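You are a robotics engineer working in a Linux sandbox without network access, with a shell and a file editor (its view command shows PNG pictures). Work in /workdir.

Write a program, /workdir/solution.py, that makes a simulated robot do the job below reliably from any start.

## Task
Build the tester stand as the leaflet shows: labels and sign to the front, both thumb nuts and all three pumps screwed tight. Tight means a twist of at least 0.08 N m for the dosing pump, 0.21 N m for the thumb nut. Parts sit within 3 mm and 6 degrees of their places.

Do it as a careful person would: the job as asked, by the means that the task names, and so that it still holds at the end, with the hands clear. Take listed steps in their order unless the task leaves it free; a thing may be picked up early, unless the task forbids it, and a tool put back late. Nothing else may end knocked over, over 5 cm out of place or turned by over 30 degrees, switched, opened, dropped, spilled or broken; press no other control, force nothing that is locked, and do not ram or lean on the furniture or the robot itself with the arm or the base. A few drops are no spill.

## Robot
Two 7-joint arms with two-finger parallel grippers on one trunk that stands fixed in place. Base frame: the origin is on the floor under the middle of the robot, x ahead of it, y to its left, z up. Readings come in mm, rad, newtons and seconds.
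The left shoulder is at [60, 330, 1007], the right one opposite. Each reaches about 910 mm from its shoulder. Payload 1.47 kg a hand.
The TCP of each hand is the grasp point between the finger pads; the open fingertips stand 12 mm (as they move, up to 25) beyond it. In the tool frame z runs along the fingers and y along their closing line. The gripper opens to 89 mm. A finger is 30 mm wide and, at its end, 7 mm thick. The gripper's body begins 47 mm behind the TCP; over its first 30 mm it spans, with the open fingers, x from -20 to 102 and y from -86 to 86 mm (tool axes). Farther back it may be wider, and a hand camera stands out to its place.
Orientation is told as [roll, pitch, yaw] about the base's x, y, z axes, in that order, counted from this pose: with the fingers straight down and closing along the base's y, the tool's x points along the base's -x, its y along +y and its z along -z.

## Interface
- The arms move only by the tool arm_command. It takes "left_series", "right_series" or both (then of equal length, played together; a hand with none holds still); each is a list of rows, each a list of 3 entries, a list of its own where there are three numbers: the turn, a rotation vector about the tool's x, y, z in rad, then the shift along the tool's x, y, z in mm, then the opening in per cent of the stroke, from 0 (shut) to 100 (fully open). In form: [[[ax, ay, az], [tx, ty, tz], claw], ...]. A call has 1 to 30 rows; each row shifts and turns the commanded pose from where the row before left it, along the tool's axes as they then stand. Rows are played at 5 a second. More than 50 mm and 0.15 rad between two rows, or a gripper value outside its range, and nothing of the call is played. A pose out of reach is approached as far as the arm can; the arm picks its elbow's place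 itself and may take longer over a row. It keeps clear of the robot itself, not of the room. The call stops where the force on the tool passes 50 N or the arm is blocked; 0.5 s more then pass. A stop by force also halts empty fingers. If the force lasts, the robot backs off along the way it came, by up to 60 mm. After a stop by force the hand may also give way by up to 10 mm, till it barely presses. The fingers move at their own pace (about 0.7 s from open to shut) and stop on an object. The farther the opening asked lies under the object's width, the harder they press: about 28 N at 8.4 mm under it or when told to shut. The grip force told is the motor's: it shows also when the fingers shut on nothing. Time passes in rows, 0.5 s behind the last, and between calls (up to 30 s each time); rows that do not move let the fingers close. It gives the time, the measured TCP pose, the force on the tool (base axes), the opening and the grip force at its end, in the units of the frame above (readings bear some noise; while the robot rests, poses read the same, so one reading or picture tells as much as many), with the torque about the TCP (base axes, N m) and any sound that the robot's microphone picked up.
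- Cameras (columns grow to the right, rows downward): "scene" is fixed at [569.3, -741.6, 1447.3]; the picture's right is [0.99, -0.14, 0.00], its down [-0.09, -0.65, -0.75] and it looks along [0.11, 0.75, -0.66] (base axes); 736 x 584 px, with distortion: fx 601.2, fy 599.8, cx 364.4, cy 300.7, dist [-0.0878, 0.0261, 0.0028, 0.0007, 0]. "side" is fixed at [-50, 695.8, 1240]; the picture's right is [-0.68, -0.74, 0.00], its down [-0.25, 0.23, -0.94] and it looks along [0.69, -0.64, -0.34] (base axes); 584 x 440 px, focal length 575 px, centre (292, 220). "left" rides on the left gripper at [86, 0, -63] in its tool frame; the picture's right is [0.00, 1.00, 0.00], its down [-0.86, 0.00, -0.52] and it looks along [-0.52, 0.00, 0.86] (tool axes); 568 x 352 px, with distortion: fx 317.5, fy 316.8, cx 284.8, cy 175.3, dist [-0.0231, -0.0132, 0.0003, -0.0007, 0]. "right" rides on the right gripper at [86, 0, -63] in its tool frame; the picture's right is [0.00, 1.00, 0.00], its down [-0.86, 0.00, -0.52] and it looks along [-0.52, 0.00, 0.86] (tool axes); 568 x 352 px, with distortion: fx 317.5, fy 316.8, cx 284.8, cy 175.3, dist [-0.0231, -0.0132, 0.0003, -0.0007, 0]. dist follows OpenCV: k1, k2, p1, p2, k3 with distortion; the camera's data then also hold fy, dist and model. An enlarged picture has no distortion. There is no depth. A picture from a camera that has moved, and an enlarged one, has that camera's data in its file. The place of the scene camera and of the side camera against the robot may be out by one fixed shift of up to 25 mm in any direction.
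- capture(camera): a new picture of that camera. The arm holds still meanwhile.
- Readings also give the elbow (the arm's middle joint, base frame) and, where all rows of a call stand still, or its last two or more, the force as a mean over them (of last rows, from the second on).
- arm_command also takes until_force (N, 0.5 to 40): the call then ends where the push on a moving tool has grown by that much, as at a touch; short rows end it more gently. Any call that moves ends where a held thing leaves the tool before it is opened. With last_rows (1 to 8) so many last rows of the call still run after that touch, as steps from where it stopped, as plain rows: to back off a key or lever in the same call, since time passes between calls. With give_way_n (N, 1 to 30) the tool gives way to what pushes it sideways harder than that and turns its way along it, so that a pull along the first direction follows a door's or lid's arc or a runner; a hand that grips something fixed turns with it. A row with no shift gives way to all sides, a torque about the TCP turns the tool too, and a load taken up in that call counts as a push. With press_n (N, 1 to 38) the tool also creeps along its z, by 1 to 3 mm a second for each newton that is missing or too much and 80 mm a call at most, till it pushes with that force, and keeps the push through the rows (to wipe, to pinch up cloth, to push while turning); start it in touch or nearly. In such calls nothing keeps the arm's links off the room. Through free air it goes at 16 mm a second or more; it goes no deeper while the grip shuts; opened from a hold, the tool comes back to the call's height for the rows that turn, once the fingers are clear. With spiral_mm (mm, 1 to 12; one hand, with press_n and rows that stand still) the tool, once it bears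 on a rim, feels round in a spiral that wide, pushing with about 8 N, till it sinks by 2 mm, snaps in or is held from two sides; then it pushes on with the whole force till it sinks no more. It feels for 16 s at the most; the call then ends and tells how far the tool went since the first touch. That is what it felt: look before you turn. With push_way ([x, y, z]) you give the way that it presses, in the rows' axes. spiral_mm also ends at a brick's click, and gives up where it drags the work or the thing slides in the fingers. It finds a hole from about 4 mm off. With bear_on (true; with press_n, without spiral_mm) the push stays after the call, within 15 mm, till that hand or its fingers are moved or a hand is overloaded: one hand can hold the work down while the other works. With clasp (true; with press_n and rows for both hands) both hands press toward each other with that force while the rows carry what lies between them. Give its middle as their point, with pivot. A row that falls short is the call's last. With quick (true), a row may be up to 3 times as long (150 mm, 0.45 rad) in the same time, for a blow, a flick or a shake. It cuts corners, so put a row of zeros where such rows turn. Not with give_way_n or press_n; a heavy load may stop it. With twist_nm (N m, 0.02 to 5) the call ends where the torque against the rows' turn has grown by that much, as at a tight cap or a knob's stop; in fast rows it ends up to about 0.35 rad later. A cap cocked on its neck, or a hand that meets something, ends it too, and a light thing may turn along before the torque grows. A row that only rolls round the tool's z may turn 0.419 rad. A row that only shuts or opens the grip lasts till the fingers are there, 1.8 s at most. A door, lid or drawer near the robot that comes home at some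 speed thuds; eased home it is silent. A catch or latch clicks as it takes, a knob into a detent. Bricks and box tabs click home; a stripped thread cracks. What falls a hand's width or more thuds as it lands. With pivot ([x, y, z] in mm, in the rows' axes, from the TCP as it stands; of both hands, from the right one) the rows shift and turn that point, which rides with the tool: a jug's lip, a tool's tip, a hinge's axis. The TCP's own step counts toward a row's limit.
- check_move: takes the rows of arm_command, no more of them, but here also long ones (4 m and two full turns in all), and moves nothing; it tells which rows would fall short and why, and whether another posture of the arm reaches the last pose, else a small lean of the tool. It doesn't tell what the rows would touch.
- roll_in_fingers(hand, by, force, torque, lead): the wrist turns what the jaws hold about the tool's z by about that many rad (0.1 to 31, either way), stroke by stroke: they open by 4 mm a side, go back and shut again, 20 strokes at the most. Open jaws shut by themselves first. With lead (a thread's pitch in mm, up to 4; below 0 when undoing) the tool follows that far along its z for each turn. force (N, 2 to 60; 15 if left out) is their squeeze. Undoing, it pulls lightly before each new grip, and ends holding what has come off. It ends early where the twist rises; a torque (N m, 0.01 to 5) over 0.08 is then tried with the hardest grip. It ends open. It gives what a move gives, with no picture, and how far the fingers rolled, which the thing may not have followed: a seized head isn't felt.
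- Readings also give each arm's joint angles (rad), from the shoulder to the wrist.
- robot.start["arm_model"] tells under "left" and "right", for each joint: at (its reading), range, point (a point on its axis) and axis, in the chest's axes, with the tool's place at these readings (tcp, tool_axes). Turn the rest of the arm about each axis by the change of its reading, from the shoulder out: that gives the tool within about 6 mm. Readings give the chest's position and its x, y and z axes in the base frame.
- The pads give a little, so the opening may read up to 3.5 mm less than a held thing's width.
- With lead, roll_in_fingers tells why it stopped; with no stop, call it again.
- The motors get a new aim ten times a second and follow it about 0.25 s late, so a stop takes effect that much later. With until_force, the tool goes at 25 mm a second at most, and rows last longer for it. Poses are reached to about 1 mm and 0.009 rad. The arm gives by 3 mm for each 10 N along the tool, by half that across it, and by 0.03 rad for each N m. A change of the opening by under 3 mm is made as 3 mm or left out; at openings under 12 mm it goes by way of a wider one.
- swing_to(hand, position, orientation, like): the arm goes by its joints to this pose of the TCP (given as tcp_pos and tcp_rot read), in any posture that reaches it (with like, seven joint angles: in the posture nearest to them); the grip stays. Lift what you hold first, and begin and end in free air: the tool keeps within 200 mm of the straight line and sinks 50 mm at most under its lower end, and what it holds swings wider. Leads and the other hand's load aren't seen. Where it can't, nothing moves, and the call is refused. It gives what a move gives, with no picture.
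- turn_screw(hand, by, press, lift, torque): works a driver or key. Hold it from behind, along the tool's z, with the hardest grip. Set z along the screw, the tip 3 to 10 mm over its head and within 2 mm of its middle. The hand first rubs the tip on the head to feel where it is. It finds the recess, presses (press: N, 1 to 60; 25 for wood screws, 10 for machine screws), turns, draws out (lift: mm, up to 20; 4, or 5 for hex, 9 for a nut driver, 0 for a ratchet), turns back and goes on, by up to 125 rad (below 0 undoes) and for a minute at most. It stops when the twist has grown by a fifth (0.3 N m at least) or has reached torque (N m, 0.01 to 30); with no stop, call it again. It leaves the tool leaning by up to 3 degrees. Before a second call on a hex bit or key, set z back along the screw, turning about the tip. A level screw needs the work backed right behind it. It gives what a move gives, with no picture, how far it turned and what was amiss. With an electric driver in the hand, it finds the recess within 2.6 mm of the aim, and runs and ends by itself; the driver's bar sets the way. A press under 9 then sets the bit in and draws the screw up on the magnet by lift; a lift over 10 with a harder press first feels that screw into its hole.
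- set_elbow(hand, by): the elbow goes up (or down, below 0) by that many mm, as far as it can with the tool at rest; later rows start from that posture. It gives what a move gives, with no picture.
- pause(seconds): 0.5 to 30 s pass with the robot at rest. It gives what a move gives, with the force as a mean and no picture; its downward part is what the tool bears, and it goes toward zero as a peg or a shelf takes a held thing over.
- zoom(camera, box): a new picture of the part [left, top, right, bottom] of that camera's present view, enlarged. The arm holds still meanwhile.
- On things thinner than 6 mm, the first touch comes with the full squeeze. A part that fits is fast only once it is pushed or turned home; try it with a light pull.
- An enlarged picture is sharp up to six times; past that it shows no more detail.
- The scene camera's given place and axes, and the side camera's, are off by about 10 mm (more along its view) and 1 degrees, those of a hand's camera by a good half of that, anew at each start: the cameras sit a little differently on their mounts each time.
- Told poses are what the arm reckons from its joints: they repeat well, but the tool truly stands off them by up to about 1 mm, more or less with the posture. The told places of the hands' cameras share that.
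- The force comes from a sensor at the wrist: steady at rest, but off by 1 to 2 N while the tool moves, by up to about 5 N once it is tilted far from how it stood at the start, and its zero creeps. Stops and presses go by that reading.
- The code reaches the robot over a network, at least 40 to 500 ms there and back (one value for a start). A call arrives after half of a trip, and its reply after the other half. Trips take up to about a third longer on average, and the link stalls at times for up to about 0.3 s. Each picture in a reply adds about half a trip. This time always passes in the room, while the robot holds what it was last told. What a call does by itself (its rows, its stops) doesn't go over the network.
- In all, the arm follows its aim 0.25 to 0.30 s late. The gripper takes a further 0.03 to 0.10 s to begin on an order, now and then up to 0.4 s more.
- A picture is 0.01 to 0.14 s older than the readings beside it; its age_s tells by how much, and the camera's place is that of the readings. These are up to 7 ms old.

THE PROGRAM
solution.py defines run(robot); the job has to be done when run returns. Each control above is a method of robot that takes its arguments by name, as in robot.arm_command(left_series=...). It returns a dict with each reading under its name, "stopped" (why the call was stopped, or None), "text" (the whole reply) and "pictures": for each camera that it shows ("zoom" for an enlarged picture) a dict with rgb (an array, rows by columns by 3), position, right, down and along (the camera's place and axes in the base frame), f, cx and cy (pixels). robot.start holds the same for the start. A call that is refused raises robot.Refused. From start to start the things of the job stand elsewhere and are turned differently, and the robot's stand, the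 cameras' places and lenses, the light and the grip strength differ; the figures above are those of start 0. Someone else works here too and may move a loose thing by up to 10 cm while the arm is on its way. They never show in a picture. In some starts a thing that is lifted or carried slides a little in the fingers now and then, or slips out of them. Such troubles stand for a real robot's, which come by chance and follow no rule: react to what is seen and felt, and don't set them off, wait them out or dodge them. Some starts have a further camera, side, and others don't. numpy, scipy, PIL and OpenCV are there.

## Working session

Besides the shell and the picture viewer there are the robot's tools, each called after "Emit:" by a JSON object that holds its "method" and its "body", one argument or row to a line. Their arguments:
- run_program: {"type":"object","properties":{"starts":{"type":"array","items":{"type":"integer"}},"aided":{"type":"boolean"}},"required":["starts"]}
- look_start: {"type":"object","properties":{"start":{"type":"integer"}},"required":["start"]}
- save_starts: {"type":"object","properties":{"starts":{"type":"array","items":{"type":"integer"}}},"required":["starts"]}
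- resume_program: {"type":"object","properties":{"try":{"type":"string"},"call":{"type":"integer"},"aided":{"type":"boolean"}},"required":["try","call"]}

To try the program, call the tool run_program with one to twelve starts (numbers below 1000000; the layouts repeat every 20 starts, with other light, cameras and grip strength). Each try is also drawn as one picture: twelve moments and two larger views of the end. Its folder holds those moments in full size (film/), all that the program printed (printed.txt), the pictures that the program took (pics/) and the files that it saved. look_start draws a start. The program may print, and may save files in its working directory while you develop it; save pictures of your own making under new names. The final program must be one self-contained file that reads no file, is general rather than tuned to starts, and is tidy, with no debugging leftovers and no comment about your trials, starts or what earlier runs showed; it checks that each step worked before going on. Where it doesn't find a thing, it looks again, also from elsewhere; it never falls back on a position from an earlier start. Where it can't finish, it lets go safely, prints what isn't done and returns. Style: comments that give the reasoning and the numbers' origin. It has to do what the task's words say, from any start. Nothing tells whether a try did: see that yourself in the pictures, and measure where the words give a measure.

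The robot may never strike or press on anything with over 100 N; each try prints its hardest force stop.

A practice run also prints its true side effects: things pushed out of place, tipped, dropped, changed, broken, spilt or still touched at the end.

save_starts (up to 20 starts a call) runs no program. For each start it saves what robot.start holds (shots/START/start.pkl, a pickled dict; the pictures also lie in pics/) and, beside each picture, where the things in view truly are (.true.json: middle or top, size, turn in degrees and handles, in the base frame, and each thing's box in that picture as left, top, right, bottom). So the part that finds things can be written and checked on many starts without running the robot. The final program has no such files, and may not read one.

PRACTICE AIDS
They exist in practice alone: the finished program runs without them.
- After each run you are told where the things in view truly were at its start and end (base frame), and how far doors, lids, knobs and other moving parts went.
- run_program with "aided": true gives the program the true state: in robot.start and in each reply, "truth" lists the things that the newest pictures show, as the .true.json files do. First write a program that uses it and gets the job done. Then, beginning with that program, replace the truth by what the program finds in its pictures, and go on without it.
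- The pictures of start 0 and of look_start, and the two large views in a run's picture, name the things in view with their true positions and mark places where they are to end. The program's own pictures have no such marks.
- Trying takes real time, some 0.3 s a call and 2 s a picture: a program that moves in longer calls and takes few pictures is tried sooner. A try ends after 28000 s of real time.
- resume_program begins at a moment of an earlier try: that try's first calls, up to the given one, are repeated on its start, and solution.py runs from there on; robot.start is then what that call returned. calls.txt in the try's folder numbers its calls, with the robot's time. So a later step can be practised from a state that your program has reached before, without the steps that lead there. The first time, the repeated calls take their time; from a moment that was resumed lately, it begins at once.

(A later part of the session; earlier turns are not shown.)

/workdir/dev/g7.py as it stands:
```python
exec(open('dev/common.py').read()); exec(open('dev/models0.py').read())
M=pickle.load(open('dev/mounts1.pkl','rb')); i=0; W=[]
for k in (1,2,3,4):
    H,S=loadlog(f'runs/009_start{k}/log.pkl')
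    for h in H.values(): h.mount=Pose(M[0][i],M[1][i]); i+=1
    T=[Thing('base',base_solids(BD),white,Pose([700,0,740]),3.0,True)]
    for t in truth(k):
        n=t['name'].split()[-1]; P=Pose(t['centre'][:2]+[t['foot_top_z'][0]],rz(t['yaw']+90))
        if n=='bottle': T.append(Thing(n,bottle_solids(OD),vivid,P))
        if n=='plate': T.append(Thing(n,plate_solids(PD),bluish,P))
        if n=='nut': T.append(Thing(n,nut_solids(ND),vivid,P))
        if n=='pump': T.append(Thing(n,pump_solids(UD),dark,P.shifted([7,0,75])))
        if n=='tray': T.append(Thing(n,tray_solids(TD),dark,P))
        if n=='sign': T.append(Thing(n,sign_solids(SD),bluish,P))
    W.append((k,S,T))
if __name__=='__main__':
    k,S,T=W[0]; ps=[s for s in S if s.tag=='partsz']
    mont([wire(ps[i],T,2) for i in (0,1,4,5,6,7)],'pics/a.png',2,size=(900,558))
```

```bash
cd /workdir && cat dev/models0.py && cat dev/lib1.py && cat dev/kin.py && cat dev/mk.sh && cat dev/common.py
```

```text
def dark(rgb): return -rgb.mean(-1)
def white(rgb): return rgb[...,2]
FD=dict(pw=15.5,pe=1.75,fw=15.15,ft=6.9,fe=0.45,gap=0.18,bt=12.,bw=9.,be=6.,L=55.,y0=35.5)
def tip_reach(width,d=FD): return 12+math.sqrt(d['L']**2-(d['y0']-(88.8-width)/2)**2)-math.sqrt(d['L']**2-d['y0']**2)
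def finger_solids(width,d=FD):
    tip=tip_reach(width,d); out=[]
    for s in (1,-1):
        y=width/2+d['gap']
        out+=[Box((-d['pw'],13),(s*y,s*(y+2)),(tip-36,tip+d['pe'])),
              Box((-d['fw'],d['fw']),(s*(y+2),s*(y+d['ft'])),(tip-38,tip+d['fe'])),
              Box((-d['bw'],d['bw']),(s*(y+3),s*(y+d['bt'])),(tip-60,tip-d['be']),drawn=False),
              Box((-15,15),(s*(y+2),s*(y+22)),(tip-75,tip-34),drawn=False)]
    return out
def frame(xs,ys,zs,w,r=0.6):
    (x0,x1),(y0,y1)=xs,ys
    return [Box((x0-w,x0),(y0-w,y1+w),zs,r),Box((x1,x1+w),(y0-w,y1+w),zs,r),Box((x0,x1),(y0-w,y0),zs,r),Box((x0,x1),(y1,y1+w),zs,r)]
BD=dict(hs=10.,tx=-38.,ta=19.,tb=96.,th=16.,px=12.,pa=23.,ph=30.,pitch=70.,sx=55.,sa=2.5,sb=81.,sh=30.,qy=125.,qr=8.,qh=95.,w=3.,ur=4.)
def base_solids(d):
    b=d.get('b',0); S=[Box((-68-b,68+b),(-145-b,145+b),(d.get('z0',0),d['hs']),d.get('rr',1.0))]
    S+=frame((d['tx']-d['ta'],d['tx']+d['ta']),(-d['tb'],d['tb']),(d['hs']-1,d['th']),d.get('tw',3))
    for a in S[1:]: a.drawn=d.get('tray',False)
    for k in (-1,0,1): S+=frame((d['px']-d['pa'],d['px']+d['pa']),(k*d['pitch']-d['pa'],k*d['pitch']+d['pa']),(d['hs']-1,d['ph']),d['w'])
    S+=frame((d['sx']-d['sa'],d['sx']+d['sa']),(-d['sb'],d['sb']),(d['hs']-1,d['sh']),d['w'])
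    for k in (-1,1): S+=[Rod(d['px'],k*d['qy'],d['qr'],(d['hs']-1,d['qh']),drawn=d.get('post',False)),Rod(d['px'],k*d['qy'],d['ur'],(d['qh'],123),drawn=False)]
    return S
def wire(shot,thing,sc=3,col=(255,0,0)):
    im=cv2.resize(np.clip(shot.rgb,0,255).astype(np.uint8),None,fx=sc,fy=sc,interpolation=cv2.INTER_CUBIC)
    for th in (thing if isinstance(thing,list) else [thing]):
      pl=th.place(shot); eye=pl.inv(shot.camera.p)
      for s in th.solids:
        for sh,t,p in s.edges(eye,1.5):
            ok=th.hit(eye,unit(sh-eye))[0]>np.linalg.norm(sh-eye,axis=1)-1.5
            for q in shot.project(pl(p[ok])): cv2.circle(im,tuple(int(round(((v+.5)*sc-.5)*16)) for v in q),10,col,-1,cv2.LINE_AA,4)
    return im

BD.update({'hs': 10.28, 'px': 10.0, 'pa': 22.5, 'ph': 32.68, 'sx': 57.18, 'sa': 2.32, 'sb': 80.26, 'sh': 26.38, 'w': 3.53, 'b': 0,'pitch':72,'th':15,'tx':-38.5,'ta':18.5,'tb':95.5,'qy':126,'qh':91})
BD.update(hs=14.,ph=36.,sh=30.,th=20.,qh=95.,z0=3.,tx=-41.,tw=3.,rr=1.,b=0.)
def vivid(rgb): return (rgb.max(-1)-rgb.min(-1))/(rgb.max(-1)+25)*100
def bluish(rgb): return (rgb[...,2]-rgb[...,1]*0.5-rgb[...,0]*0.5)/(rgb.mean(-1)+25)*100
OD=dict(a=22.,h=82.,r=2.5,nr=11.,nh=104.,mr=8.,lw=17.,l0=24.,l1=70.)
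def bottle_solids(d,s=None): return [Box((-d['a'],d['a']),(-d['a'],d['a']),(0,d['h']),d['r']),Rod(0,0,d['nr'],(d['h']-1,d['nh'])),Rod(0,0,d['mr'],(d['nh'],d['nh']+0.05),own=0),Box((-d['a']-0.05,-d['a']),(-d['lw'],d['lw']),(d['l0'],d['l1']),own=0)]
PD=dict(a=24.,b=140.,R=12.5,r=5.,p=72.,q=126.)
def plate_solids(d,s=None): return [Box((-d['a'],d['a']),(-d['b'],d['b']),(0,5),0.3)]+[Rod(0,k*d['p'],d['R'],(5,5.05),own=0) for k in (-1,0,1)]+[Rod(0,k*d['q'],d['r'],(5,5.05),own=0) for k in (-1,1)]
ND=dict(R=13.8,h=17.,h0=5.,r=9.,m=4.)
def nut_solids(d,s=None): return [Rod(0,0,d['R'],(d['h0'],d['h'])),Rod(0,0,d['r'],(0,d['h0'])),Rod(0,0,d['m'],(d['h'],d['h']+.05),own=0)]
UD=dict(R=15.4,c=18.,s=4.8,h0=27.,h1=41.,hr=12.,nx=29.5,nw=4.,n0=34.,n1=41.)
def pump_solids(d,s=None): return [Rod(0,0,d['R'],(0,d['c']),1.),Rod(0,0,d['s'],(d['c']-1,d['h0']+1)),Rod(0,0,d['hr'],(d['h0'],d['h1']),1.5),Box((-d['nx'],0),(-d['nw'],d['nw']),(d['n0'],d['n1']),1.),Rod(0,0,5.5,(-18,0),drawn=False),Rod(0,0,2,(-75,0),drawn=False)]
TD=dict(a=18.,b=95.,h=18.,r=2.)
def tray_solids(d,s=None): return [Box((-d['a'],d['a']),(-d['b'],d['b']),(0,d['h']),d['r'])]
SD=dict(a=2.,b=80.,h=190.)
def sign_solids(d,s=None): return [Box((-d['a'],d['a']),(-d['b'],d['b']),(0,d['h']),0.5)]
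def truth(k):
    th={}
    for f in glob.glob(f'/workdir/shots/{k%20}/pics/*.true.json'):
        for t in json.load(open(f))['things']: th[(t['name'],tuple(t['centre']))]=t
    return [t for k,t in sorted(th.items())]
import pickle
np.set_printoptions(precision=2,suppress=True,linewidth=200)
VERB=1
STROKE=88.8
class Hand:
    def __init__(s,robot,name):
        s.robot,s.name=robot,name
        s.read(robot.start); s.aim=s.pose; s.opening=s.width if robot.start[name+'_gripper_force']<3 else max(0,s.width-9)
        s.kin=Kin(robot.start if 'arm_model' in robot.start else pickle.load(open('/workdir/shots/0/start.pkl','rb')),name)
    def read(s,r):
        n=s.name; s.reply=r
        s.pose=Pose(r[n+'_tcp_pos'],Rotation.from_euler('xyz',r[n+'_tcp_rot']).as_matrix()@DOWN)
        s.force=np.array(r[n+'_wrist_force']); s.moment=np.array(r[n+'_moment']); s.width=r[n+'_width']; s.squeeze=r[n+'_gripper_force']; s.joints=np.array(r[n+'_joint angles'])
        return r
    def show(s,tag):
        r=s.reply
        print('%-12s t=%.1f %s F%s M%s w=%.1f g=%.1f %s %s'%(tag,r['clock'],s.pose,s.force,s.moment,s.width,s.squeeze,r['stopped'] and r['stopped'][:70] or '',{k:v for k,v in r.items() if not k.startswith(('left','right','chest','stopped')) and k not in('text','stopped','clock','pictures','truth','taken')} or ''))
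    def path(s,goal,step=45,angle=0.14,start=None,pivot=(0,0,0)):
        a=s.aim if start is None else start
        rv=turn_of(a.R.T@goal.R); pa,pb=a(pivot),goal(pivot)
        n=max(1,math.ceil(max((np.linalg.norm(pb-pa)+np.linalg.norm(np.cross(rv,pivot)))/step,np.linalg.norm(rv)/angle)))
        out=[]
        for i in range(1,n+1):
            R=a.R@turn(rv*i/n); out.append(Pose(pa+(pb-pa)*i/n-R@np.array(pivot,float),R))
        return out
    def rows(s,poses):
        out=[];a=s.aim
        for b in poses:
            d=a.inv@b; out.append([turn_of(d.R).tolist(),d.p.tolist(),float(np.clip(100*s.opening/STROKE,0,100))]); a=b
        return out
    def play(s,poses,tag='',**kw):
        for i in range(0,len(poses),30):
            part=poses[i:i+30]
            r=s.read(s.robot.arm_command(**{s.name+'_series':s.rows(part)},**kw))
            s.aim=part[-1]
            if r['stopped'] or 'press_n' in kw or 'give_way_n' in kw: s.aim=s.pose
            if r['stopped']: break
        if VERB and tag: s.show(tag)
        return r
    def go(s,*goals,step=45,angle=0.14,still=0,tag='',pivot=(0,0,0),**kw):
        poses=[];a=s.aim
        for g in goals: poses+=s.path(g,step,angle,a,pivot); a=g
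        return s.play(poses+[a]*still,tag,**kw)
    def exact(s,goal,tol=0.25,tag='',**kw):
        s.go(goal,still=2,**kw)
        for i in range(4):
            e=goal.p-s.pose.p; w=turn_of(goal.R@s.pose.R.T)
            if np.linalg.norm(e)<tol and np.linalg.norm(w)<0.004: break
            s.go(s.aim.nudged(np.r_[e,w]),still=1)
        s.aim=goal
        if tag: s.show(tag+' %d'%i)
    def grip(s,mm,tag=''):
        s.opening=mm; return s.play([s.aim],tag)
    def rest(s,tag='',t=0.5):
        s.read(s.robot.pause(seconds=t))
        if tag: s.show(tag)
    def swing(s,goal,tag=''):
        q,e=s.kin.ik(goal.p,goal.R)
        s.read(s.robot.swing_to(hand=s.name,position=goal.p.tolist(),orientation=Rotation.from_matrix(goal.R@DOWN).as_euler('xyz').tolist(),like=q.tolist()))
        s.aim=s.pose
        if tag: s.show(tag)
    def touch(s,d,force=3,step=2,tag=''):
        return s.go(s.aim.shifted(np.array(d,float)),step=step,until_force=force,tag=tag)
    def snap(s,tag,cam=None,box=None):
        cam=cam or s.name
        c=(s.robot.zoom(camera=cam,box=box)['pictures']['zoom'] if box else s.robot.capture(camera=cam)['pictures'][cam])
        LOG.append((tag,cam,{k:v for k,v in s.reply.items() if k not in('pictures','arm_model')},c)); return c
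    def stretch(s,pose):
        sh=vec(60,330 if s.name=='left' else -330,1007); z=pose.R[:,2]; d=pose.p-247*z-sh
        return math.hypot(d@z,np.linalg.norm(d-(d@z)*z)-76)
LOG=[]
def dump(): pickle.dump(LOG,open('log.pkl','wb'))
def P(x,y,z,yaw,lean=0): return Pose([x,y,z],hand_axes(yaw,lean))
class Kin:
    def __init__(s,start,name):
        m=start['arm_model'][name]
        A=np.array(start['chest axes'],float).T; c=np.array(start['chest position'],float)
        s.at=np.array(m['at']); s.lim=np.array(m['range'])
        s.pt=np.array(m['point'])@A.T+c; s.ax=np.array(m['axis'])@A.T
        s.ax/=np.linalg.norm(s.ax,axis=1)[:,None]
        s.p0=A@np.array(m['tcp'])+c; s.R0=A@np.array(m['tool_axes']).T
        s.sh=s.pt[0]; s.sgn=np.sign(s.ax[0,2])
    def fk(s,q):
        R=np.eye(3);t=np.zeros(3);ax=[];pt=[]
        Rs=Rot.from_rotvec(s.ax*(q-s.at)[:,None]).as_matrix()
        for i in range(7):
            ax.append(R@s.ax[i]);pt.append(R@s.pt[i]+t)
            t=t+R@(s.pt[i]-Rs[i]@s.pt[i]); R=R@Rs[i]
        return R@s.p0+t,R@s.R0,np.array(ax),np.array(pt)
    def ik(s,p,R):
        d=p-247*R[:,2]-s.sh; az=math.atan2(d[1],d[0])
        yaw=math.atan2(-R[1,0],-R[0,0])
        q=np.array([s.sgn*az,0.5,0,1.4,0,1.1,0.])
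        _,Rq,ax,_=s.fk(q)
        rv=Rot.from_matrix(R@Rq.T).as_rotvec(); q[6]=rv@ax[6]
        for it in range(60):
            pq,Rq,ax,pt=s.fk(q)
            e=np.r_[p-pq,300*Rot.from_matrix(R@Rq.T).as_rotvec()]
            if np.linalg.norm(e)<0.05: break
            J=np.r_[np.cross(ax,pq-pt).T,300*ax.T]; J[:,2]*=0.3
            dq=J.T@np.linalg.solve(J@J.T+100*np.eye(6),e); dq[2]*=0.3
            q+=dq*min(1,0.4/np.abs(dq).max())
        q[6]=(q[6]+np.pi)%(2*np.pi)-np.pi
        return q,np.linalg.norm(e)
#!/bin/bash
cd /workdir
( cat src/a_geom.py; echo "Rot=Rotation"; cat dev/kin.py dev/lib1.py "$@" ) > solution.py
import sys,json,glob,time
from PIL import Image
from scipy.optimize import least_squares
exec(open('/workdir/dev/util.py').read())
for _f in sorted(glob.glob('/workdir/src/*.py')): exec(compile(open(_f).read(),_f,'exec'))
class FakeHand:
    def __init__(s,name):
        s.name=name; s.width=88.8
        a=math.radians(31.144)
        s.told_mount=Pose([86.2,0,-62.4],np.array([[0,1,0],[-math.cos(a),0,-math.sin(a)],[-math.sin(a),0,math.cos(a)]]).T); s.mount=s.told_mount; s.pose=Pose()
def load(run,name):
    c=json.load(open(f'{run}/pics/{name}.json')); c['rgb']=np.array(Image.open(f'{run}/pics/{name}.png').convert('RGB')); return c
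def draw(shot,outs,sc=2,tol=1.3):
    im=cv2.resize(np.clip(shot.rgb,0,255).astype(np.uint8),None,fx=sc,fy=sc,interpolation=cv2.INTER_CUBIC)
    for o in outs:
        if o.shot is not shot: continue
        ok=(o.weight>0)&(np.abs(o.misfit())<tol) if hasattr(o,'weight') else np.ones(len(o.points),bool)
        for p,g in zip(o.pixels(),ok):
            cv2.circle(im,tuple(int(round(((v+.5)*sc-.5)*16)) for v in p),14,(0,255,255) if g else (255,0,0),-1,cv2.LINE_AA,4)
    return im
from scipy.spatial import cKDTree
def dep(o,f): return f.obj is o.thing or f.obj is o.shot.hand or f.obj is o.shot or o.shot in getattr(f.obj,'shots',())
def refine_dims(groups,frees_fn,others,reaches,verbose=True):
    """groups: list of (dims dict, keys, [(shot, thing, make(dims,shot)->solids)]). Joint GN over dims and frees."""
    frees=frees_fn(); ends=np.cumsum([len(f.axes) for f in frees]); x=np.zeros(ends[-1])
    for reach in reaches:
        outs=[];cols=[]
        nk=sum(len(g[1]) for g in groups); k0=0
        for d,keys,items in groups:
            for shot,th,make in items:
                th.solids=make(d,shot)
                o=Outline(shot,th,[a for a in others if a is not th]+([] if th.name=='fingers' else [fingers(shot)]))
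                if not len(o.points): continue
                o.match(reach*min(2,shot.focal[0]/317.5)); outs.append(o)
                pl=th.place(shot); eye=pl.inv(shot.camera.p); J=np.zeros((len(o.points),nk))
                P0=np.concatenate([e[2] for s in th.solids if s.drawn for e in s.edges(eye,th.step)]); ii=cKDTree(P0).query(o.points)[1]
                for k,key in enumerate(keys):
                    d2=dict(d); d2[key]+=0.002
                    P=np.concatenate([e[2] for s in make(d2,shot) if s.drawn for e in s.edges(eye,th.step)])
                    Q=P[ii] if len(P)==len(P0) else P[cKDTree(P).query(o.points)[1]]
                    J[:,k0+k]=np.clip(((shot.project(pl(Q))-o.pixels())*o.normal).sum(1)/0.002,-30,30)
                cols.append(J)
            k0+=len(keys)
        es=[o.misfit() for o in outs]; e=np.concatenate(es); J=np.zeros((len(e),len(x)))
        sc=np.concatenate([np.full(len(o.points),min(2,o.shot.focal[0]/317.5)) for o in outs])
        for f,end in zip(frees,ends):
            m=x[end-len(f.axes):end]
            for k,pr in enumerate(np.eye(len(m))*0.01):
                f.set(m+pr); J[:,end-len(m)+k]=(np.concatenate([o.misfit() if dep(o,f) else e0 for o,e0 in zip(outs,es)])-e)/0.01
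            f.set(m)
        J=np.c_[J,np.vstack(cols)]
        w=np.concatenate([o.weight for o in outs])*np.clip(1-(e/(reach*sc))**2,0,1)**2/1.5**2
        N=J.T@(J*w[:,None])+np.diag(np.r_[np.ones(len(x)),np.ones(nk)*0.3])
        dx=np.linalg.solve(N,J.T@(w*e)+np.r_[x,np.zeros(nk)])
        x=x-dx[:len(x)]
        for f,end in zip(frees,ends): f.set(x[end-len(f.axes):end])
        k0=len(x)
        for d,keys,items in groups:
            for key in keys: d[key]-=dx[k0]; k0+=1
    if verbose:
        print('rms',np.sqrt((w*e*e).sum()/w.sum()),'agree',agreement(outs))
        for d,keys,_ in groups: print({k:round(float(d[k]),2) for k in keys})
    return outs
def mstr(H): return '%s %s'%(H.mount.p-H.told_mount.p,np.degrees(turn_of(H.mount.R@H.told_mount.R.T)))
class Link:
    def __init__(s,shots): s.shots=shots; s._t=shots[0].tool; s.t0=s._t
    @property
    def tool(s): return s._t
    @tool.setter
    def tool(s,v):
        s._t=v
        for a in s.shots: a.tool=v
def loadlog(f):
    L=pickle.load(open(f,'rb')); H={n:FakeHand(n) for n in ('left','right')}; out=[]
    for tag,cam,r,c in L:
        H[cam].width=r[cam+'_width']; s=Shot(c,H[cam]); s.tag=tag; s.camtool=s.tool
        s.read=Pose(r[cam+'_tcp_pos'],Rotation.from_euler('xyz',r[cam+'_tcp_rot']).as_matrix()@DOWN); s.tool=s.read; out.append(s)
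    return H,out
```

View /workdir/start0/pics/000_scene.png

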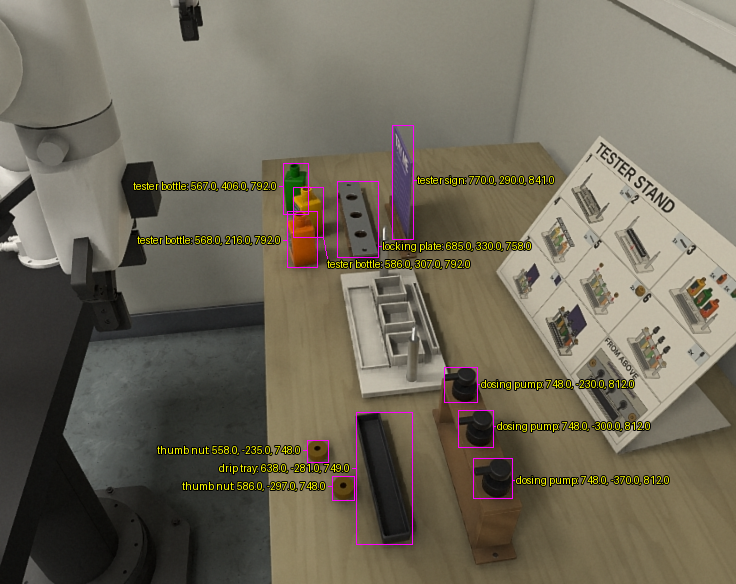

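```bash
cd /workdir && for f in e7 e8 e11 e13 e14; do echo "=== $f"; cat dev/$f.py; done; cat dev/showlog.py dev/util.py; cat dev/g10.py
```

```text
=== e7
def run(robot):
    L,R=Hand(robot,'left'),Hand(robot,'right')
    L.swing(P(480,330,1000,180),'swingL')
    R.swing(P(500,-330,1000,-90),'swingR')
    c=robot.start['pictures']['scene']
    R.go(P(520,-330,1000,-90,-40),still=2,tag='show')
    d=R.pose([0,0,-50])-c['position']; u=c['cx']+c['f']*(d@c['right'])/(d@c['along']); v=c['cy']+c['f']*(d@c['down'])/(d@c['along'])
    for w in (88.8,50,30,0):
        R.grip(w); R.rest(); R.snap('profile','scene',[int(u-130),int(max(0,v-104)),int(u+130),int(v+104)])
    R.grip(24)
    T=Pose([638,-281,740],rz(3)); G=Pose([-17,-20,8+23.5],hand_axes(-90))
    R.go((T@G).up(150)); R.snap('tray'); R.go((T@G).up(40)); R.snap('tray'); R.exact(T@G,tag='at tray')
    R.grip(0,'gripped'); R.snap('trayheld')
    R.go(R.aim.up(150),still=2,tag='lifted'); R.snap('trayheld')
    B=Pose([700,0,740]); D=B@Pose([-41.2,0,14])
    R.go((D@G).up(136)); R.snap('trayheld'); R.exact((D@G).up(10),tag='hover'); R.snap('trayheld')
    R.touch([0,0,-14],4,2,'down'); R.rest('rest')
    R.grip(14,'open'); R.go(R.aim.up(150),still=1); R.snap('trayin')
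    R.go(P(500,-330,1000,-150))
    for (x,y,yaw),ty in (((568,216,9),-72),((586,307,20),72),((567,406,-13),0)):
        T=Pose([x,y,740],rz(yaw)); G=Pose([0,0,64+22.5],hand_axes(180,-16)); G=G.shifted([-4,0,0])
        L.opening=64; L.go((T@G).up(130),still=1); L.snap('bottle');L.go((T@G).up(55),still=1); L.snap('bottle'); L.exact(T@G,tag='at bottle')
        L.grip(30,'gripped'); L.snap('bottleheld')
        L.go(L.aim.up(135),still=2,tag='lifted'); L.snap('bottleheld')
        D=B@Pose([10,ty,14])
        L.go((D@G).shifted([-70,0,121]),(D@G).shifted([-70,0,50]),(D@G).up(40)); L.exact((D@G).up(26),tag='hover'); L.snap('bottleheld')
        L.touch([0,0,-30],5,3,'down'); L.rest('rest')
        L.grip(52,'open'); L.go(L.aim.up(55),L.aim.shifted([-70,0,130]),still=1,tag='away'); L.snap('bottlein')
    dump()
=== e8
def run(robot):
    print(robot.start.keys())
    L,R=Hand(robot,'left'),Hand(robot,'right'); L.rest(); R.rest(); L.opening=60;R.opening=14
    B=Pose([700,0,740])
    T=Pose([685,330,756]); G=Pose([0,7,0+19],hand_axes(90,-20))
    L.go(P(600,250,1000,130),P(640,330,1000,90)); L.snap('plate')
    L.go((T@G).up(60),still=1); L.snap('plate'); L.exact(T@G,tag='at plate')
    L.grip(30,'gripped'); L.snap('plateheld')
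    L.go(L.aim.up(30),(T@G).shifted([-40,0,140]),still=2,tag='lifted'); L.snap('plateheld')
    D=B@Pose([10,0,96])
    L.go((D@G).shifted([-40,0,60]),(D@G).up(45)); L.exact((D@G).up(32),tag='hover'); L.snap('plateheld')
    L.touch([0,0,-36],6,3,'down'); L.rest('rest'); L.snap('plateheld')
    L.grip(60,'open'); L.go(L.aim.up(55),L.aim.shifted([-70,0,130]),still=1,tag='away'); L.snap('platein')
    L.go(P(520,330,1000,180))
    T=Pose([558,-235,740]); G=Pose([0,0,5+23.5],hand_axes(-180))
    R.opening=50; R.go(P(540,-240,900,-180),(T@G).up(60),still=1); R.snap('nut'); R.exact(T@G,tag='at nut')
    R.grip(10,'gripped'); R.snap('nutheld')
    R.go(R.aim.up(150),still=2,tag='lifted')
    D=B@Pose([10,-126,123])
    R.go((D@G).up(25)); R.snap('nutheld'); R.exact((D@G).up(3),tag='hover'); R.snap('nutheld')
    R.touch([0,0,-28],4,2,'down'); R.rest('rest'); R.snap('nutheld')
    dump()
=== e11
def run(robot):
    L,R=Hand(robot,'left'),Hand(robot,'right'); L.rest(); R.rest(); L.opening=60;R.opening=40
    print([t for t in R.reply.get('truth',[])])
    B=Pose([700,0,740])
    R.go(R.aim.up(80)); R.opening=50; R.go(P(660,-200,950,90),P(660,-230,960,180,-10))
    for y0,y1,lean in ((-230,72,-18),(-300,0,-12),(-370,-72,-8)):
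        T=Pose([755,y0,832]); G=Pose([-23*math.sin(math.radians(-lean))*0.6,0,2+23.7+15*math.sin(math.radians(-lean))],hand_axes(180,lean))
        R.opening=46
        R.go((T@G).shifted([-40,0,100]),(T@G).up(55),still=1); R.snap('pump'); R.exact(T@G,tag='at pump')
        R.grip(10,'gripped'); R.snap('pumpheld')
        R.go(R.aim.up(90),step=20,still=2,tag='lifted'); R.snap('pumpheld')
        D=B@Pose([10,y1,118],rz(28))
        R.go(R.aim.shifted([-45,0,20]),(D@G).up(86)); R.exact((D@G).up(82),tag='hover'); R.snap('pumpheld')
        R.touch([0,0,-100],3,5,'down'); R.rest('rest'); R.snap('pumpheld')
        R.grip(46,'open'); R.go(R.aim.up(55),R.aim.shifted([-70,0,100]),still=1,tag='away'); R.snap('pumpin')
    print([t for t in R.reply.get('truth',[])])
    dump()
=== e13
def run(robot):
    L,R=Hand(robot,'left'),Hand(robot,'right'); L.rest(); R.rest(); L.opening=60;R.opening=44
    def roll(a,tag,step=0.2,still=0,**kw):
        n=math.ceil(abs(a)/step); ps=[R.aim@Pose(R=turn(EZ*a*(i+1)/n)) for i in range(n)]
        return R.play(ps+ps[-1:]*still,tag,**kw)
    T=turn(vec(0.453,-0.891,0)*math.radians(4))
    def at(z,yaw): return Pose([710,0,z],T@hand_axes(yaw))@Pose([0,0,-16])
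    z=864; 
    for k in range(7):
        R.go(P(705,-3,z+64,-150,-9))
        y=-151 if k==0 else -61
        T2=turn(vec(0.453,-0.891,0)*math.radians(9))
        R.go(Pose(at(z+48,y).p,T2@hand_axes(y))); R.exact(at(z,y),tol=0.5)
        R.grip(10,'grip'); done=False
        for j in range(1 if k==0 else 2):
            r=roll(math.pi/2,'fwd',press_n=4,twist_nm=0.09)
            if r['stopped']: done=True; break
        if done: break
        z=R.pose([0,0,16])[2]
        R.grip(44); R.go(Pose(R.aim.p+[0,0,48],T2@hand_axes(-241)))
    R.rest('rest')
    for k in range(6):
        r=roll(0.05,'fine',still=2)
        if 'sound' in r['text']: print([l for l in r['text'].split('\n') if 'sound' in l])
    R.grip(44,'open'); R.go(R.aim.shifted([-10,-5,60])); R.snap('end'); R.go(P(520,-330,1000,-180))
    T=Pose([770,290,746]); G=Pose([0,0,190-30+24],hand_axes(90,-15))
    L.opening=30; L.go(P(600,330,1050,130),(T@G).shifted([-60,0,90]),(T@G).up(60),still=1,tag='above'); L.snap('sign'); L.exact(T@G,tag='at sign'); L.grip(0,'gripped'); L.snap('signheld')
    L.go(L.aim.up(45),step=15,still=2,tag='lifted');L.snap('signheld')
    dump()
=== e14
def run(robot):
    L,R=Hand(robot,'left'),Hand(robot,'right'); L.rest(); R.rest(); L.opening=44;R.opening=44
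    R.go(P(520,-330,1000,-180))
    # portrait of the right gripper
    R.go(P(520,-120,960,-180)); L.go(P(500,250,960,150,-20),P(500,130,900,90,-90),step=40,tag='portrait')
    for yaw,w in ((-180,88.8),(-90,88.8),(-90,44),(-90,0)):
        R.opening=w; R.go(P(520,-120,900,yaw),still=4); L.rest(); L.snap('portrait')
    L.go(P(500,250,960,150,-20)); R.go(P(520,-330,1000,-180))
    H=L
    def roll(a,tag,step=0.2,still=0,**kw):
        n=math.ceil(abs(a)/step); ps=[H.aim@Pose(R=turn(EZ*a*(i+1)/n)) for i in range(n)]
        return H.play(ps+ps[-1:]*still,tag,**kw)
    z=879; X,Y=710.5,71.5
    for k in range(6):
        y=208 if k==0 else 253
        H.go(P(X,Y,z+44,170,-5),P(X,Y,z+44,y)); H.exact(P(X,Y,z,y),tol=0.5)
        H.grip(10,'grip'); 
        r=roll(math.pi*(0.75 if k==0 else 1),'fwd',press_n=4,twist_nm=0.12)
        if r['stopped']: break
        z=H.pose.p[2]
        H.grip(44); H.go(H.aim.up(44))
    H.rest('rest')
    for k in range(10):
        r=roll(0.04,'fine',still=2)
    H.grip(44,'open'); H.go(H.aim.up(60)); H.snap('end'); H.go(P(560,250,1000,150))
    T=Pose([770,290,746]); G=Pose([0,-5,190-3],hand_axes(90,-50)); 
    def S(t,h=0): return T.up(h)@Pose(R=ry(-t))@G
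    print([round(L.stretch(g)) for g in (S(2.5),S(4,20),S(5,35),S(4)@Pose([0,0,-45]))])
    L.opening=36; pre=Pose(S(2.5).p,S(4).R)@Pose([0,0,-45]); L.go(pre.shifted([-60,0,20]),pre,still=1,tag='above'); L.snap('sign'); L.exact(S(2.5),tag='at sign'); L.grip(0,'gripped'); L.snap('signheld')
    for h,t in ((10,2.8),(20,3.3),(30,4),(40,5)):
        L.go(S(t,h),step=5,still=2,tag='lift');
    L.snap('signheld')
    T=Pose([757,0,754])
    L.go(L.aim.shifted([-20,0,0]),S(4,35).shifted([0,290,0]),S(3,35),step=30,tag='over');  L.exact(S(1.5,20),tag='hover'); L.snap('signheld')
    L.go(S(0.8,10),S(0,-2),step=2,until_force=4,tag='down'); L.rest('rest'); L.snap('signheld')
    L.grip(24,'open'); L.go(L.aim@Pose([0,0,-45]),tag='off'); L.snap('signin')
    dump()
import sys,pickle
exec(open('/workdir/dev/util.py').read())
L=pickle.load(open(sys.argv[1]+'/log.pkl','rb'))
idx=[int(a) for a in sys.argv[2].split(',')] if len(sys.argv)>2 and sys.argv[2]!='all' else range(len(L))
cols=int(sys.argv[3]) if len(sys.argv)>3 else 3
sc=float(sys.argv[4]) if len(sys.argv)>4 else 1
mont([L[i][3]['rgb'] for i in idx],'/workdir/pics/a.png',cols,[f'{i} {L[i][0]}' for i in idx],flip=False,size=(int(568*sc),int(352*sc)))
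print([(i,l[0]) for i,l in enumerate(L)])
import pickle,numpy as np,cv2
np.set_printoptions(precision=2,suppress=True,linewidth=200)
def mont(ims,out,cols=3,labels=None,flip=True,size=(568,352)):
    o=[]
    for i,im in enumerate(ims):
        if im.ndim==2: im=np.dstack([im]*3)
        im=np.clip(im,0,255).astype(np.uint8)
        im=np.ascontiguousarray(im[::-1,::-1,::-1] if flip else im[:,:,::-1])
        if size: im=cv2.resize(im,size,interpolation=cv2.INTER_AREA)
        cv2.putText(im,str(labels[i] if labels else i),(5,15),0,0.5,(0,255,255)); o.append(im)
    while len(o)%cols: o.append(o[0]*0)
    cv2.imwrite(out,np.vstack([np.hstack(o[i:i+cols]) for i in range(0,len(o),cols)]))
__name__='x'
exec(open('dev/g7.py').read())
OD.update(h=80.,nr=10.6,lw=17,l0=25.,l1=71.,nh=104.)
hands=[];links=[];items=[];parts=[]
for k,S,T in W:
    hs=list({id(s.hand):s.hand for s in S}.values()); hands+=hs
    for h in hs: h.mount=h.mount.shifted([0,0,-3.4])
base=W[0][2][0]
bs=[s for k,S,T in W for s in S if s.tag.startswith('base')]
ls=[]
for s in bs:
    if s.focal[0]<400: ls.append([s])
    else: ls[-1].append(s)
links=[Link(l) for l in ls]
def frees():
    for l in links: l.tool=l.t0
    return [Free(h,'mount',[9,9,9,1.7,1.7,1.7]) for h in hands]+[Free(l,'tool',[.4,.4,.4,.07,.07,.07]) for l in links]
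keys=['hs','px','pa','sx','sa','sb','sh','w','b','z0']
mk=lambda d,s:base_solids(d)
o=refine_dims([(BD,keys,[(s,base,mk) for s in bs])],frees,[],[2,2,1.5,1.5,1.5])
for h in hands: print(mstr(h))
pickle.dump(([h.mount.p for h in hands],[h.mount.R for h in hands],[(l.tool.p,l.tool.R) for l in links]),open('dev/mounts1.pkl','wb'))
BD.update(tray=True,post=True); base.solids=base_solids(BD)
mont([wire(s,base,3) for s in (bs[3],bs[4],bs[5],bs[7])],'pics/a.png',2,size=(1000,620))
keys=['hs','px','pa','sx','sa','sb','sh','w','b','z0','tx','ta','tb','tw','th','qy','qr','qh','pitch']
o=refine_dims([(BD,keys,[(s,base,mk) for s in bs])],frees,[],[2,1.5,1.5,1.5])
shots=[s for k,S,T in W for s in S]
fing=[(s,fingers(s),lambda d,s:finger_solids(s.width,d)) for i,s in enumerate(shots) if s.tag=='finger' or (s.tag=='base' and i%3==0)]
FD.update(fe=-2.8,pe=-1.6)
GF=(FD,['pw','pe','fw','ft','fe','gap','y0'],fing)
G=(BD,keys,[(s,base,mk) for s in bs])
o=refine_dims([G,GF],frees,[],[2,2,1.5,1.5,1.5])
for h in hands: print(mstr(h))
pickle.dump(([h.mount.p for h in hands],[h.mount.R for h in hands],[(l.tool.p,l.tool.R) for l in links]),open('dev/mounts1.pkl','wb'))
print('told vs read',np.mean([s.camtool.p-s.read.p for s in shots],0))
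```

```bash
cd /workdir && cat runs/018_start0/printed.txt | cut -c1-260 | tail -60; ls runs; cat shots/0/pics/000_scene.true.json | head -c 3500
```

```text
portrait     t=473.0 (500.0, 129.9, 900.5; yaw 89.8, tilt 89.9) F[ 0.6  2.1 -2.3] M[-0.29  0.   -0.13] w=43.5 g=0.1  
grip         t=504.8 (710.6, 71.2, 878.8; yaw -152.1, tilt 0.0) F[0.3 0.  0.2] M[0.04 0.08 0.01] w=30.8 g=28.1  
fwd          t=507.9 (710.7, 71.3, 877.6; yaw 72.8, tilt 0.3) F[ 0.  -0.1  3.5] M[0.15 0.2  0.02] w=30.8 g=27.8  
grip         t=523.2 (710.5, 71.4, 877.9; yaw -107.3, tilt 0.1) F[ 0.5 -0.5 -0.1] M[0.04 0.01 0.  ] w=30.8 g=27.6  
fwd          t=527.0 (710.3, 71.7, 876.4; yaw 72.8, tilt 0.1) F[ 0.4 -0.3  3.6] M[0.09 0.19 0.03] w=30.8 g=28.2  
grip         t=541.0 (711.1, 71.6, 876.4; yaw -107.0, tilt 0.3) F[ 0.3 -0.2  0.6] M[0.12 0.04 0.01] w=30.8 g=28.0  
fwd          t=544.9 (709.9, 71.9, 874.8; yaw 72.9, tilt 0.2) F[-0.3  0.3  4.1] M[0.11 0.22 0.01] w=30.8 g=28.1  
grip         t=558.3 (710.5, 71.7, 875.0; yaw -107.1, tilt 0.1) F[ 0.2 -0.6 -0.2] M[0.09 0.06 0.01] w=30.8 g=27.8  
fwd          t=562.2 (710.7, 71.9, 873.6; yaw 72.8, tilt 0.3) F[-0.5  0.8  3.6] M[0.11 0.21 0.02] w=30.8 g=28.0  
grip         t=575.1 (710.6, 71.2, 873.2; yaw -107.1, tilt 0.2) F[ 0.2 -0.5 -0.1] M[0.09 0.04 0.  ] w=30.8 g=27.5  
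fwd          t=576.8 (710.0, 71.5, 872.9; yaw -147.2, tilt 0.3) F[-0.4  0.5  0.6] M[ 0.1   0.08 -0.12] w=30.8 g=27.6 stopped in row 5 (left hand): the torque grew by the amount asked; the 
rest         t=577.9 (710.0, 71.5, 872.9; yaw -147.2, tilt 0.3) F[-0.8  0.7  0.4] M[ 0.11  0.07 -0.14] w=30.8 g=28.0  
fine         t=579.1 (710.2, 71.3, 872.9; yaw -149.2, tilt 0.3) F[ 0.3 -0.1  0.1] M[0.06 0.03 0.01] w=30.8 g=27.6  
fine         t=580.4 (709.9, 71.4, 872.9; yaw -151.3, tilt 0.2) F[ 0.  -0.1  0.1] M[0.05 0.06 0.15] w=30.8 g=27.9  
fine         t=581.6 (709.9, 71.4, 872.9; yaw -153.5, tilt 0.2) F[ 0.3 -0.3  0. ] M[0.07 0.09 0.13] w=30.8 g=27.5  
fine         t=582.9 (710.0, 71.7, 872.9; yaw -155.6, tilt 0.3) F[ 0.2 -0.3  0. ] M[0.06 0.08 0.25] w=30.8 g=28.0  
fine         t=584.1 (710.0, 71.8, 872.8; yaw -158.1, tilt 0.3) F[ 0.3 -0.3  0. ] M[0.09 0.09 0.2 ] w=30.8 g=27.8  
fine         t=585.4 (709.9, 71.6, 872.9; yaw -160.3, tilt 0.1) F[-1.5  0.5  0.4] M[0.13 0.19 0.16] w=30.8 g=28.4  
fine         t=586.6 (710.1, 71.8, 872.8; yaw -162.5, tilt 0.5) F[0.2 0.1 0. ] M[0.11 0.08 0.15] w=30.5 g=27.8  
fine         t=587.9 (709.7, 71.9, 872.7; yaw -165.0, tilt 0.2) F[0.  0.3 0.1] M[0.17 0.1  0.11] w=30.5 g=27.7  
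fine         t=589.1 (710.3, 71.6, 872.8; yaw -167.0, tilt 0.1) F[0.5 1.6 0.3] M[0.17 0.08 0.21] w=30.5 g=27.7  
fine         t=590.3 (710.0, 71.6, 872.8; yaw -169.2, tilt 0.2) F[-0.7  0.6  0.1] M[0.07 0.07 0.39] w=30.8 g=27.6  
open         t=591.4 (710.0, 71.5, 872.9; yaw -169.7, tilt 0.2) F[ 0.5 -0.5  0. ] M[0.08 0.08 0.01] w=44.3 g=0.2  
[641, 634, 631, 642]
above        t=599.0 (758.3, 319.5, 960.4; yaw 90.2, tilt 50.1) F[ 1.1  1.2 -1.3] M[-0.23  0.08 -0.15] w=36.5 g=0.1  
at sign 3    t=605.6 (761.7, 285.3, 932.5; yaw 90.2, tilt 50.0) F[ 0.7  1.  -1.2] M[-0.2   0.05 -0.11] w=36.5 g=0.0  
gripped      t=606.8 (765.2, 285.0, 932.5; yaw 90.6, tilt 50.0) F[18.9 -0.7 -1.3] M[-0.19  0.24 -0.03] w=4.3 g=26.3  
lift         t=608.7 (765.0, 285.1, 932.6; yaw 90.7, tilt 50.0) F[ 25.2  -0.1 -12.9] M[-0.31  0.19 -0.05] w=4.3 g=25.9  
lift         t=610.3 (764.7, 285.3, 933.0; yaw 90.8, tilt 49.9) F[ 36.9  -1.4 -21.8] M[-0.21  0.08 -0.12] w=4.3 g=26.4  
lift         t=612.0 (764.8, 285.6, 933.3; yaw 90.8, tilt 50.0) F[ 43.   -1.  -22.7] M[-0.16  0.03 -0.01] w=4.1 g=25.9  
lift         t=612.9 (765.1, 285.7, 933.8; yaw 90.8, tilt 49.8) F[17.1  1.  -2.8] M[-0.12  0.28 -0.28] w=4.3 g=25.9 stopped in row 2 (left hand): the force on the tool passed its limit a {'stops so far': '1, the hardest at 56 N'}
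over         t=614.5 (765.1, 285.6, 933.8; yaw 90.8, tilt 50.0) F[15.6  0.9 -1.5] M[-0.3   0.44 -0.38] w=4.9 g=26.3 stopped in row 2 (left hand): the force on the tool passed its limit a {'stops so far': '2, the hardest at 67 N'}
hover 3      t=621.3 (752.0, -4.1, 962.2; yaw 90.2, tilt 50.1) F[ 0.8  1.  -1.3] M[-0.22  0.06 -0.11] w=0.0 g=22.7  {'stops so far': '4, the hardest at 67 N'}
down         t=624.8 (757.0, -4.6, 939.6; yaw 89.6, tilt 49.8) F[ 0.5  1.1 -1.3] M[-0.23  0.04 -0.08] w=0.0 g=22.5  {'stops so far': '4, the hardest at 67 N'}
rest         t=625.9 (757.0, -4.5, 940.1; yaw 89.7, tilt 49.9) F[ 0.6  1.  -1.4] M[-0.21  0.04 -0.09] w=0.0 g=22.9  {'stops so far': '4, the hardest at 67 N'}
open         t=627.3 (756.9, -4.5, 940.0; yaw 90.1, tilt 49.9) F[ 0.7  0.8 -1.5] M[-0.21  0.05 -0.1 ] w=24.0 g=0.2  {'stops so far': '4, the hardest at 67 N'}
off          t=628.4 (756.6, 29.3, 968.8; yaw 89.9, tilt 49.9) F[ 0.6  0.6 -1.5] M[-0.2   0.05 -0.1 ] w=24.0 g=0.1  {'stops so far': '4, the hardest at 67 N'}
002_start1
003_start1
004_start1
005_start1
007_start0
008_start0
009_start1
009_start2
009_start3
009_start4
010_start0
011_start0
012_start0
013_start0
014_start0
015_start0
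016_start0
017_start0
018_start0
{"time_s": 0.0, "things": [{"name": "tester bottle", "centre": [586.0, 307.0, 792.0], "size": [44.0, 44.0, 104.0], "yaw": -70.0, "tilt": 0, "foot_top_z": [740.0, 844.0], "box": [293, 187, 323, 237]}, {"name": "tester bottle", "centre": [567.0, 406.0, 792.0], "size": [44.0, 44.0, 104.0], "yaw": -103.0, "tilt": 0, "foot_top_z": [740.0, 844.0], "box": [283, 163, 308, 214]}, {"name": "tester bottle", "centre": [568.0, 216.0, 792.0], "size": [44.0, 44.0, 104.0], "yaw": -81.0, "tilt": 0, "foot_top_z": [740.0, 844.0], "box": [287, 211, 317, 267]}, {"name": "locking plate", "centre": [685.0, 330.0, 758.0], "size": [280.0, 48.0, 5.0], "yaw": -90.0, "tilt": 0, "foot_top_z": [756.0, 761.0], "box": [337, 181, 378, 257]}, {"name": "drip tray", "centre": [638.0, -281.0, 749.0], "size": [190.0, 36.0, 18.0], "yaw": -87.0, "tilt": 0, "foot_top_z": [740.0, 758.0], "box": [356, 412, 412, 544]}, {"name": "tester sign", "centre": [770.0, 290.0, 841.0], "size": [160.0, 4.0, 190.0], "yaw": -90.0, "tilt": 0, "foot_top_z": [746.0, 936.0], "box": [392, 125, 413, 239]}, {"name": "dosing pump", "centre": [748.0, -230.0, 812.0], "size": [31.0, 45.0, 116.0], "yaw": -90.0, "tilt": 0, "foot_top_z": [754.0, 870.0], "box": [444, 367, 477, 402]}, {"name": "dosing pump", "centre": [748.0, -300.0, 812.0], "size": [31.0, 45.0, 116.0], "yaw": -90.0, "tilt": 0, "foot_top_z": [754.0, 870.0], "box": [458, 410, 493, 447]}, {"name": "dosing pump", "centre": [748.0, -370.0, 812.0], "size": [31.0, 45.0, 116.0], "yaw": -90.0, "tilt": 0, "foot_top_z": [754.0, 870.0], "box": [473, 458, 512, 498]}, {"name": "thumb nut", "centre": [558.0, -235.0, 748.0], "size": [28.0, 28.0, 17.0], "yaw": -74.0, "tilt": 0, "foot_top_z": [740.0, 757.0], "box": [307, 440, 328, 462]}, {"name": "thumb nut", "centre":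 [586.0, -297.0, 748.0], "size": [28.0, 28.0, 17.0], "yaw": -90.0, "tilt": 0, "foot_top_z": [740.0, 757.0], "box": [332, 476, 354, 500]}]}
```

```bash
cd /workdir && cat dev/g7.py dev/e6.py dev/e5.py | head -120; python dev/showlog.py runs/018_start0 all 3 1.0
```

```text
exec(open('dev/common.py').read()); exec(open('dev/models0.py').read())
M=pickle.load(open('dev/mounts1.pkl','rb')); i=0; W=[]
for k in (1,2,3,4):
    H,S=loadlog(f'runs/009_start{k}/log.pkl')
    for h in H.values(): h.mount=Pose(M[0][i],M[1][i]); i+=1
    T=[Thing('base',base_solids(BD),white,Pose([700,0,740]),3.0,True)]
    for t in truth(k):
        n=t['name'].split()[-1]; P=Pose(t['centre'][:2]+[t['foot_top_z'][0]],rz(t['yaw']+90))
        if n=='bottle': T.append(Thing(n,bottle_solids(OD),vivid,P))
        if n=='plate': T.append(Thing(n,plate_solids(PD),bluish,P))
        if n=='nut': T.append(Thing(n,nut_solids(ND),vivid,P))
        if n=='pump': T.append(Thing(n,pump_solids(UD),dark,P.shifted([7,0,75])))
        if n=='tray': T.append(Thing(n,tray_solids(TD),dark,P))
        if n=='sign': T.append(Thing(n,sign_solids(SD),bluish,P))
    W.append((k,S,T))
if __name__=='__main__':
    k,S,T=W[0]; ps=[s for s in S if s.tag=='partsz']
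    mont([wire(ps[i],T,2) for i in (0,1,4,5,6,7)],'pics/a.png',2,size=(900,558))
def run(robot):
    L,R=Hand(robot,'left'),Hand(robot,'right')
    R.swing(P(500,-330,1000,-90),'swing')
    R.go(P(560,-150,950,-150))
    for tgt in [(710,0,865),(710,0,955),(710,72,865),(710,72,955),(755,-230,950),(710,-72,865),(710,-72,955)]:
        out=[]
        for lean in (0,2,4,6,8,10,13,16,20,24,28):
            g=P(*tgt,-180+(25 if tgt[1]>-100 else 8),-lean)
            r=robot.check_move(right_series=R.rows(R.path(g,60,.1)))
            out.append((lean,round(R.stretch(g)),r['text'][:90]))
            if 'short' not in r['text'] or 'no row' in r['text'].lower(): break
        print(tgt,out[-2:])
    R.grip(0,'shut')
    def probe(tag,x,y,z,yaw=-90,lean=0,d=14):
        R.go(P(x,y,R.aim.p[2],yaw,lean)); R.exact(P(x,y,z+24.3+8,yaw,lean))
        R.touch([0,0,-d],2,1); R.rest(); print(tag,R.pose,R.force,'z',R.pose.p[2]-24.3+R.force[2]*0.0)
        R.go(R.aim.up(25))
    R.go(P(600,-130,900,-90))
    probe('table',600,-150,740)
    R.go(R.aim.up(15))
    probe('slab corner',655,-122,751)
    probe('recess',660,-60,751)
    probe('rim front',640,-60,757)
    R.go(P(660,-60,830,-90))
    probe('pocket',686,-72,773)
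    R.go(P(686,-72,910,-90))
    probe('stud',710,-126,862)
    # lateral probes of the recess
    R.go(P(660,-60,910,-90)); R.exact(P(660,-60,753+24.3+2,-90),tag='in')
    R.touch([-18,0,0],2,1); R.rest('front wall'); R.go(P(660,-60,779.3,-90))
    R.touch([18,0,0],2,1); R.rest('back wall'); R.go(P(660,-60,779.3,-90))
    R.touch([0,-28,0],2,1); R.rest('end wall'); R.go(P(660,-60,779.3,-90))
    R.go(P(660,-60,900,-90))
def look(a,tgt,yaw,pitch,dist):
    R=Rot.from_euler('z',yaw,degrees=True).as_matrix()@ori(0,pitch)
    al=R@np.array([-0.52,0,0.855]); cam=np.array(tgt)-al*dist
    return cam-R@np.array([86,0,-63.]),R
def run(robot):
    np.set_printoptions(precision=2,suppress=True,linewidth=200)
    L=Arm(robot,'left'); Rr=Arm(robot,'right')
    KL=Kin(robot.start,'left');KR=Kin(robot.start,'right')
    swing(Rr,KR,[450,-330,1020],ori(-30))
    swing(L,KL,[500,150,1020],ori(0))
    for a,K,sg in ((L,KL,1),(Rr,KR,-1)):
        for tgt,yaw,pitch,dist in [((700,0,770),0,0,330),((690,0,760),0,0,240),((700,0,790),0,-28,250),((700,30*sg,780),45*sg,0,280),((690,0,770),90*sg,0,290),((670,30*sg,770),125*sg,25,300),((660,20*sg,770),160*sg,31,290)]:
            p,R=look(a,tgt,yaw,pitch,dist)
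            q,e=K.ik(p,R)
            if e>1: print('skip',yaw); continue
            a.go(p,R)
            snap(robot,a.n,'base',[(712,110,800),(690,0,770),(712,-110,800)] if yaw==0 and pitch<0 else [],110)
        a.go([500,300*sg,1020],ori(60*sg))
        if sg==1:
            views=[((580,300,790),0,0,330),((685,330,760),10,10,290),((720,300,800),20,-15,380),((640,330,780),85,10,340)]
        else:
            views=[((620,-270,750),0,0,280),((748,-300,840),-10,-30,230),((748,-300,840),-50,-10,230),((640,-280,760),-90,15,280)]
        for tgt,yaw,pitch,dist in views:
            p,R=look(a,tgt,yaw,pitch,dist)
            q,e=K.ik(p,R)
            if e>1: print('skip',yaw,p); continue
            a.go(p,R)
            snap(robot,a.n,'parts',[tgt],110)
        a.go([500,300*sg,1000],ori(20*sg))
        for cl in (60,35,100):
            a.go(claw=cl); robot.pause(seconds=0.5)
            snap(robot,a.n,'finger')
    dump()
[(0, 'portrait'), (1, 'portrait'), (2, 'portrait'), (3, 'portrait'), (4, 'end'), (5, 'sign'), (6, 'signheld'), (7, 'signheld'), (8, 'signheld'), (9, 'signheld'), (10, 'signin')]
```

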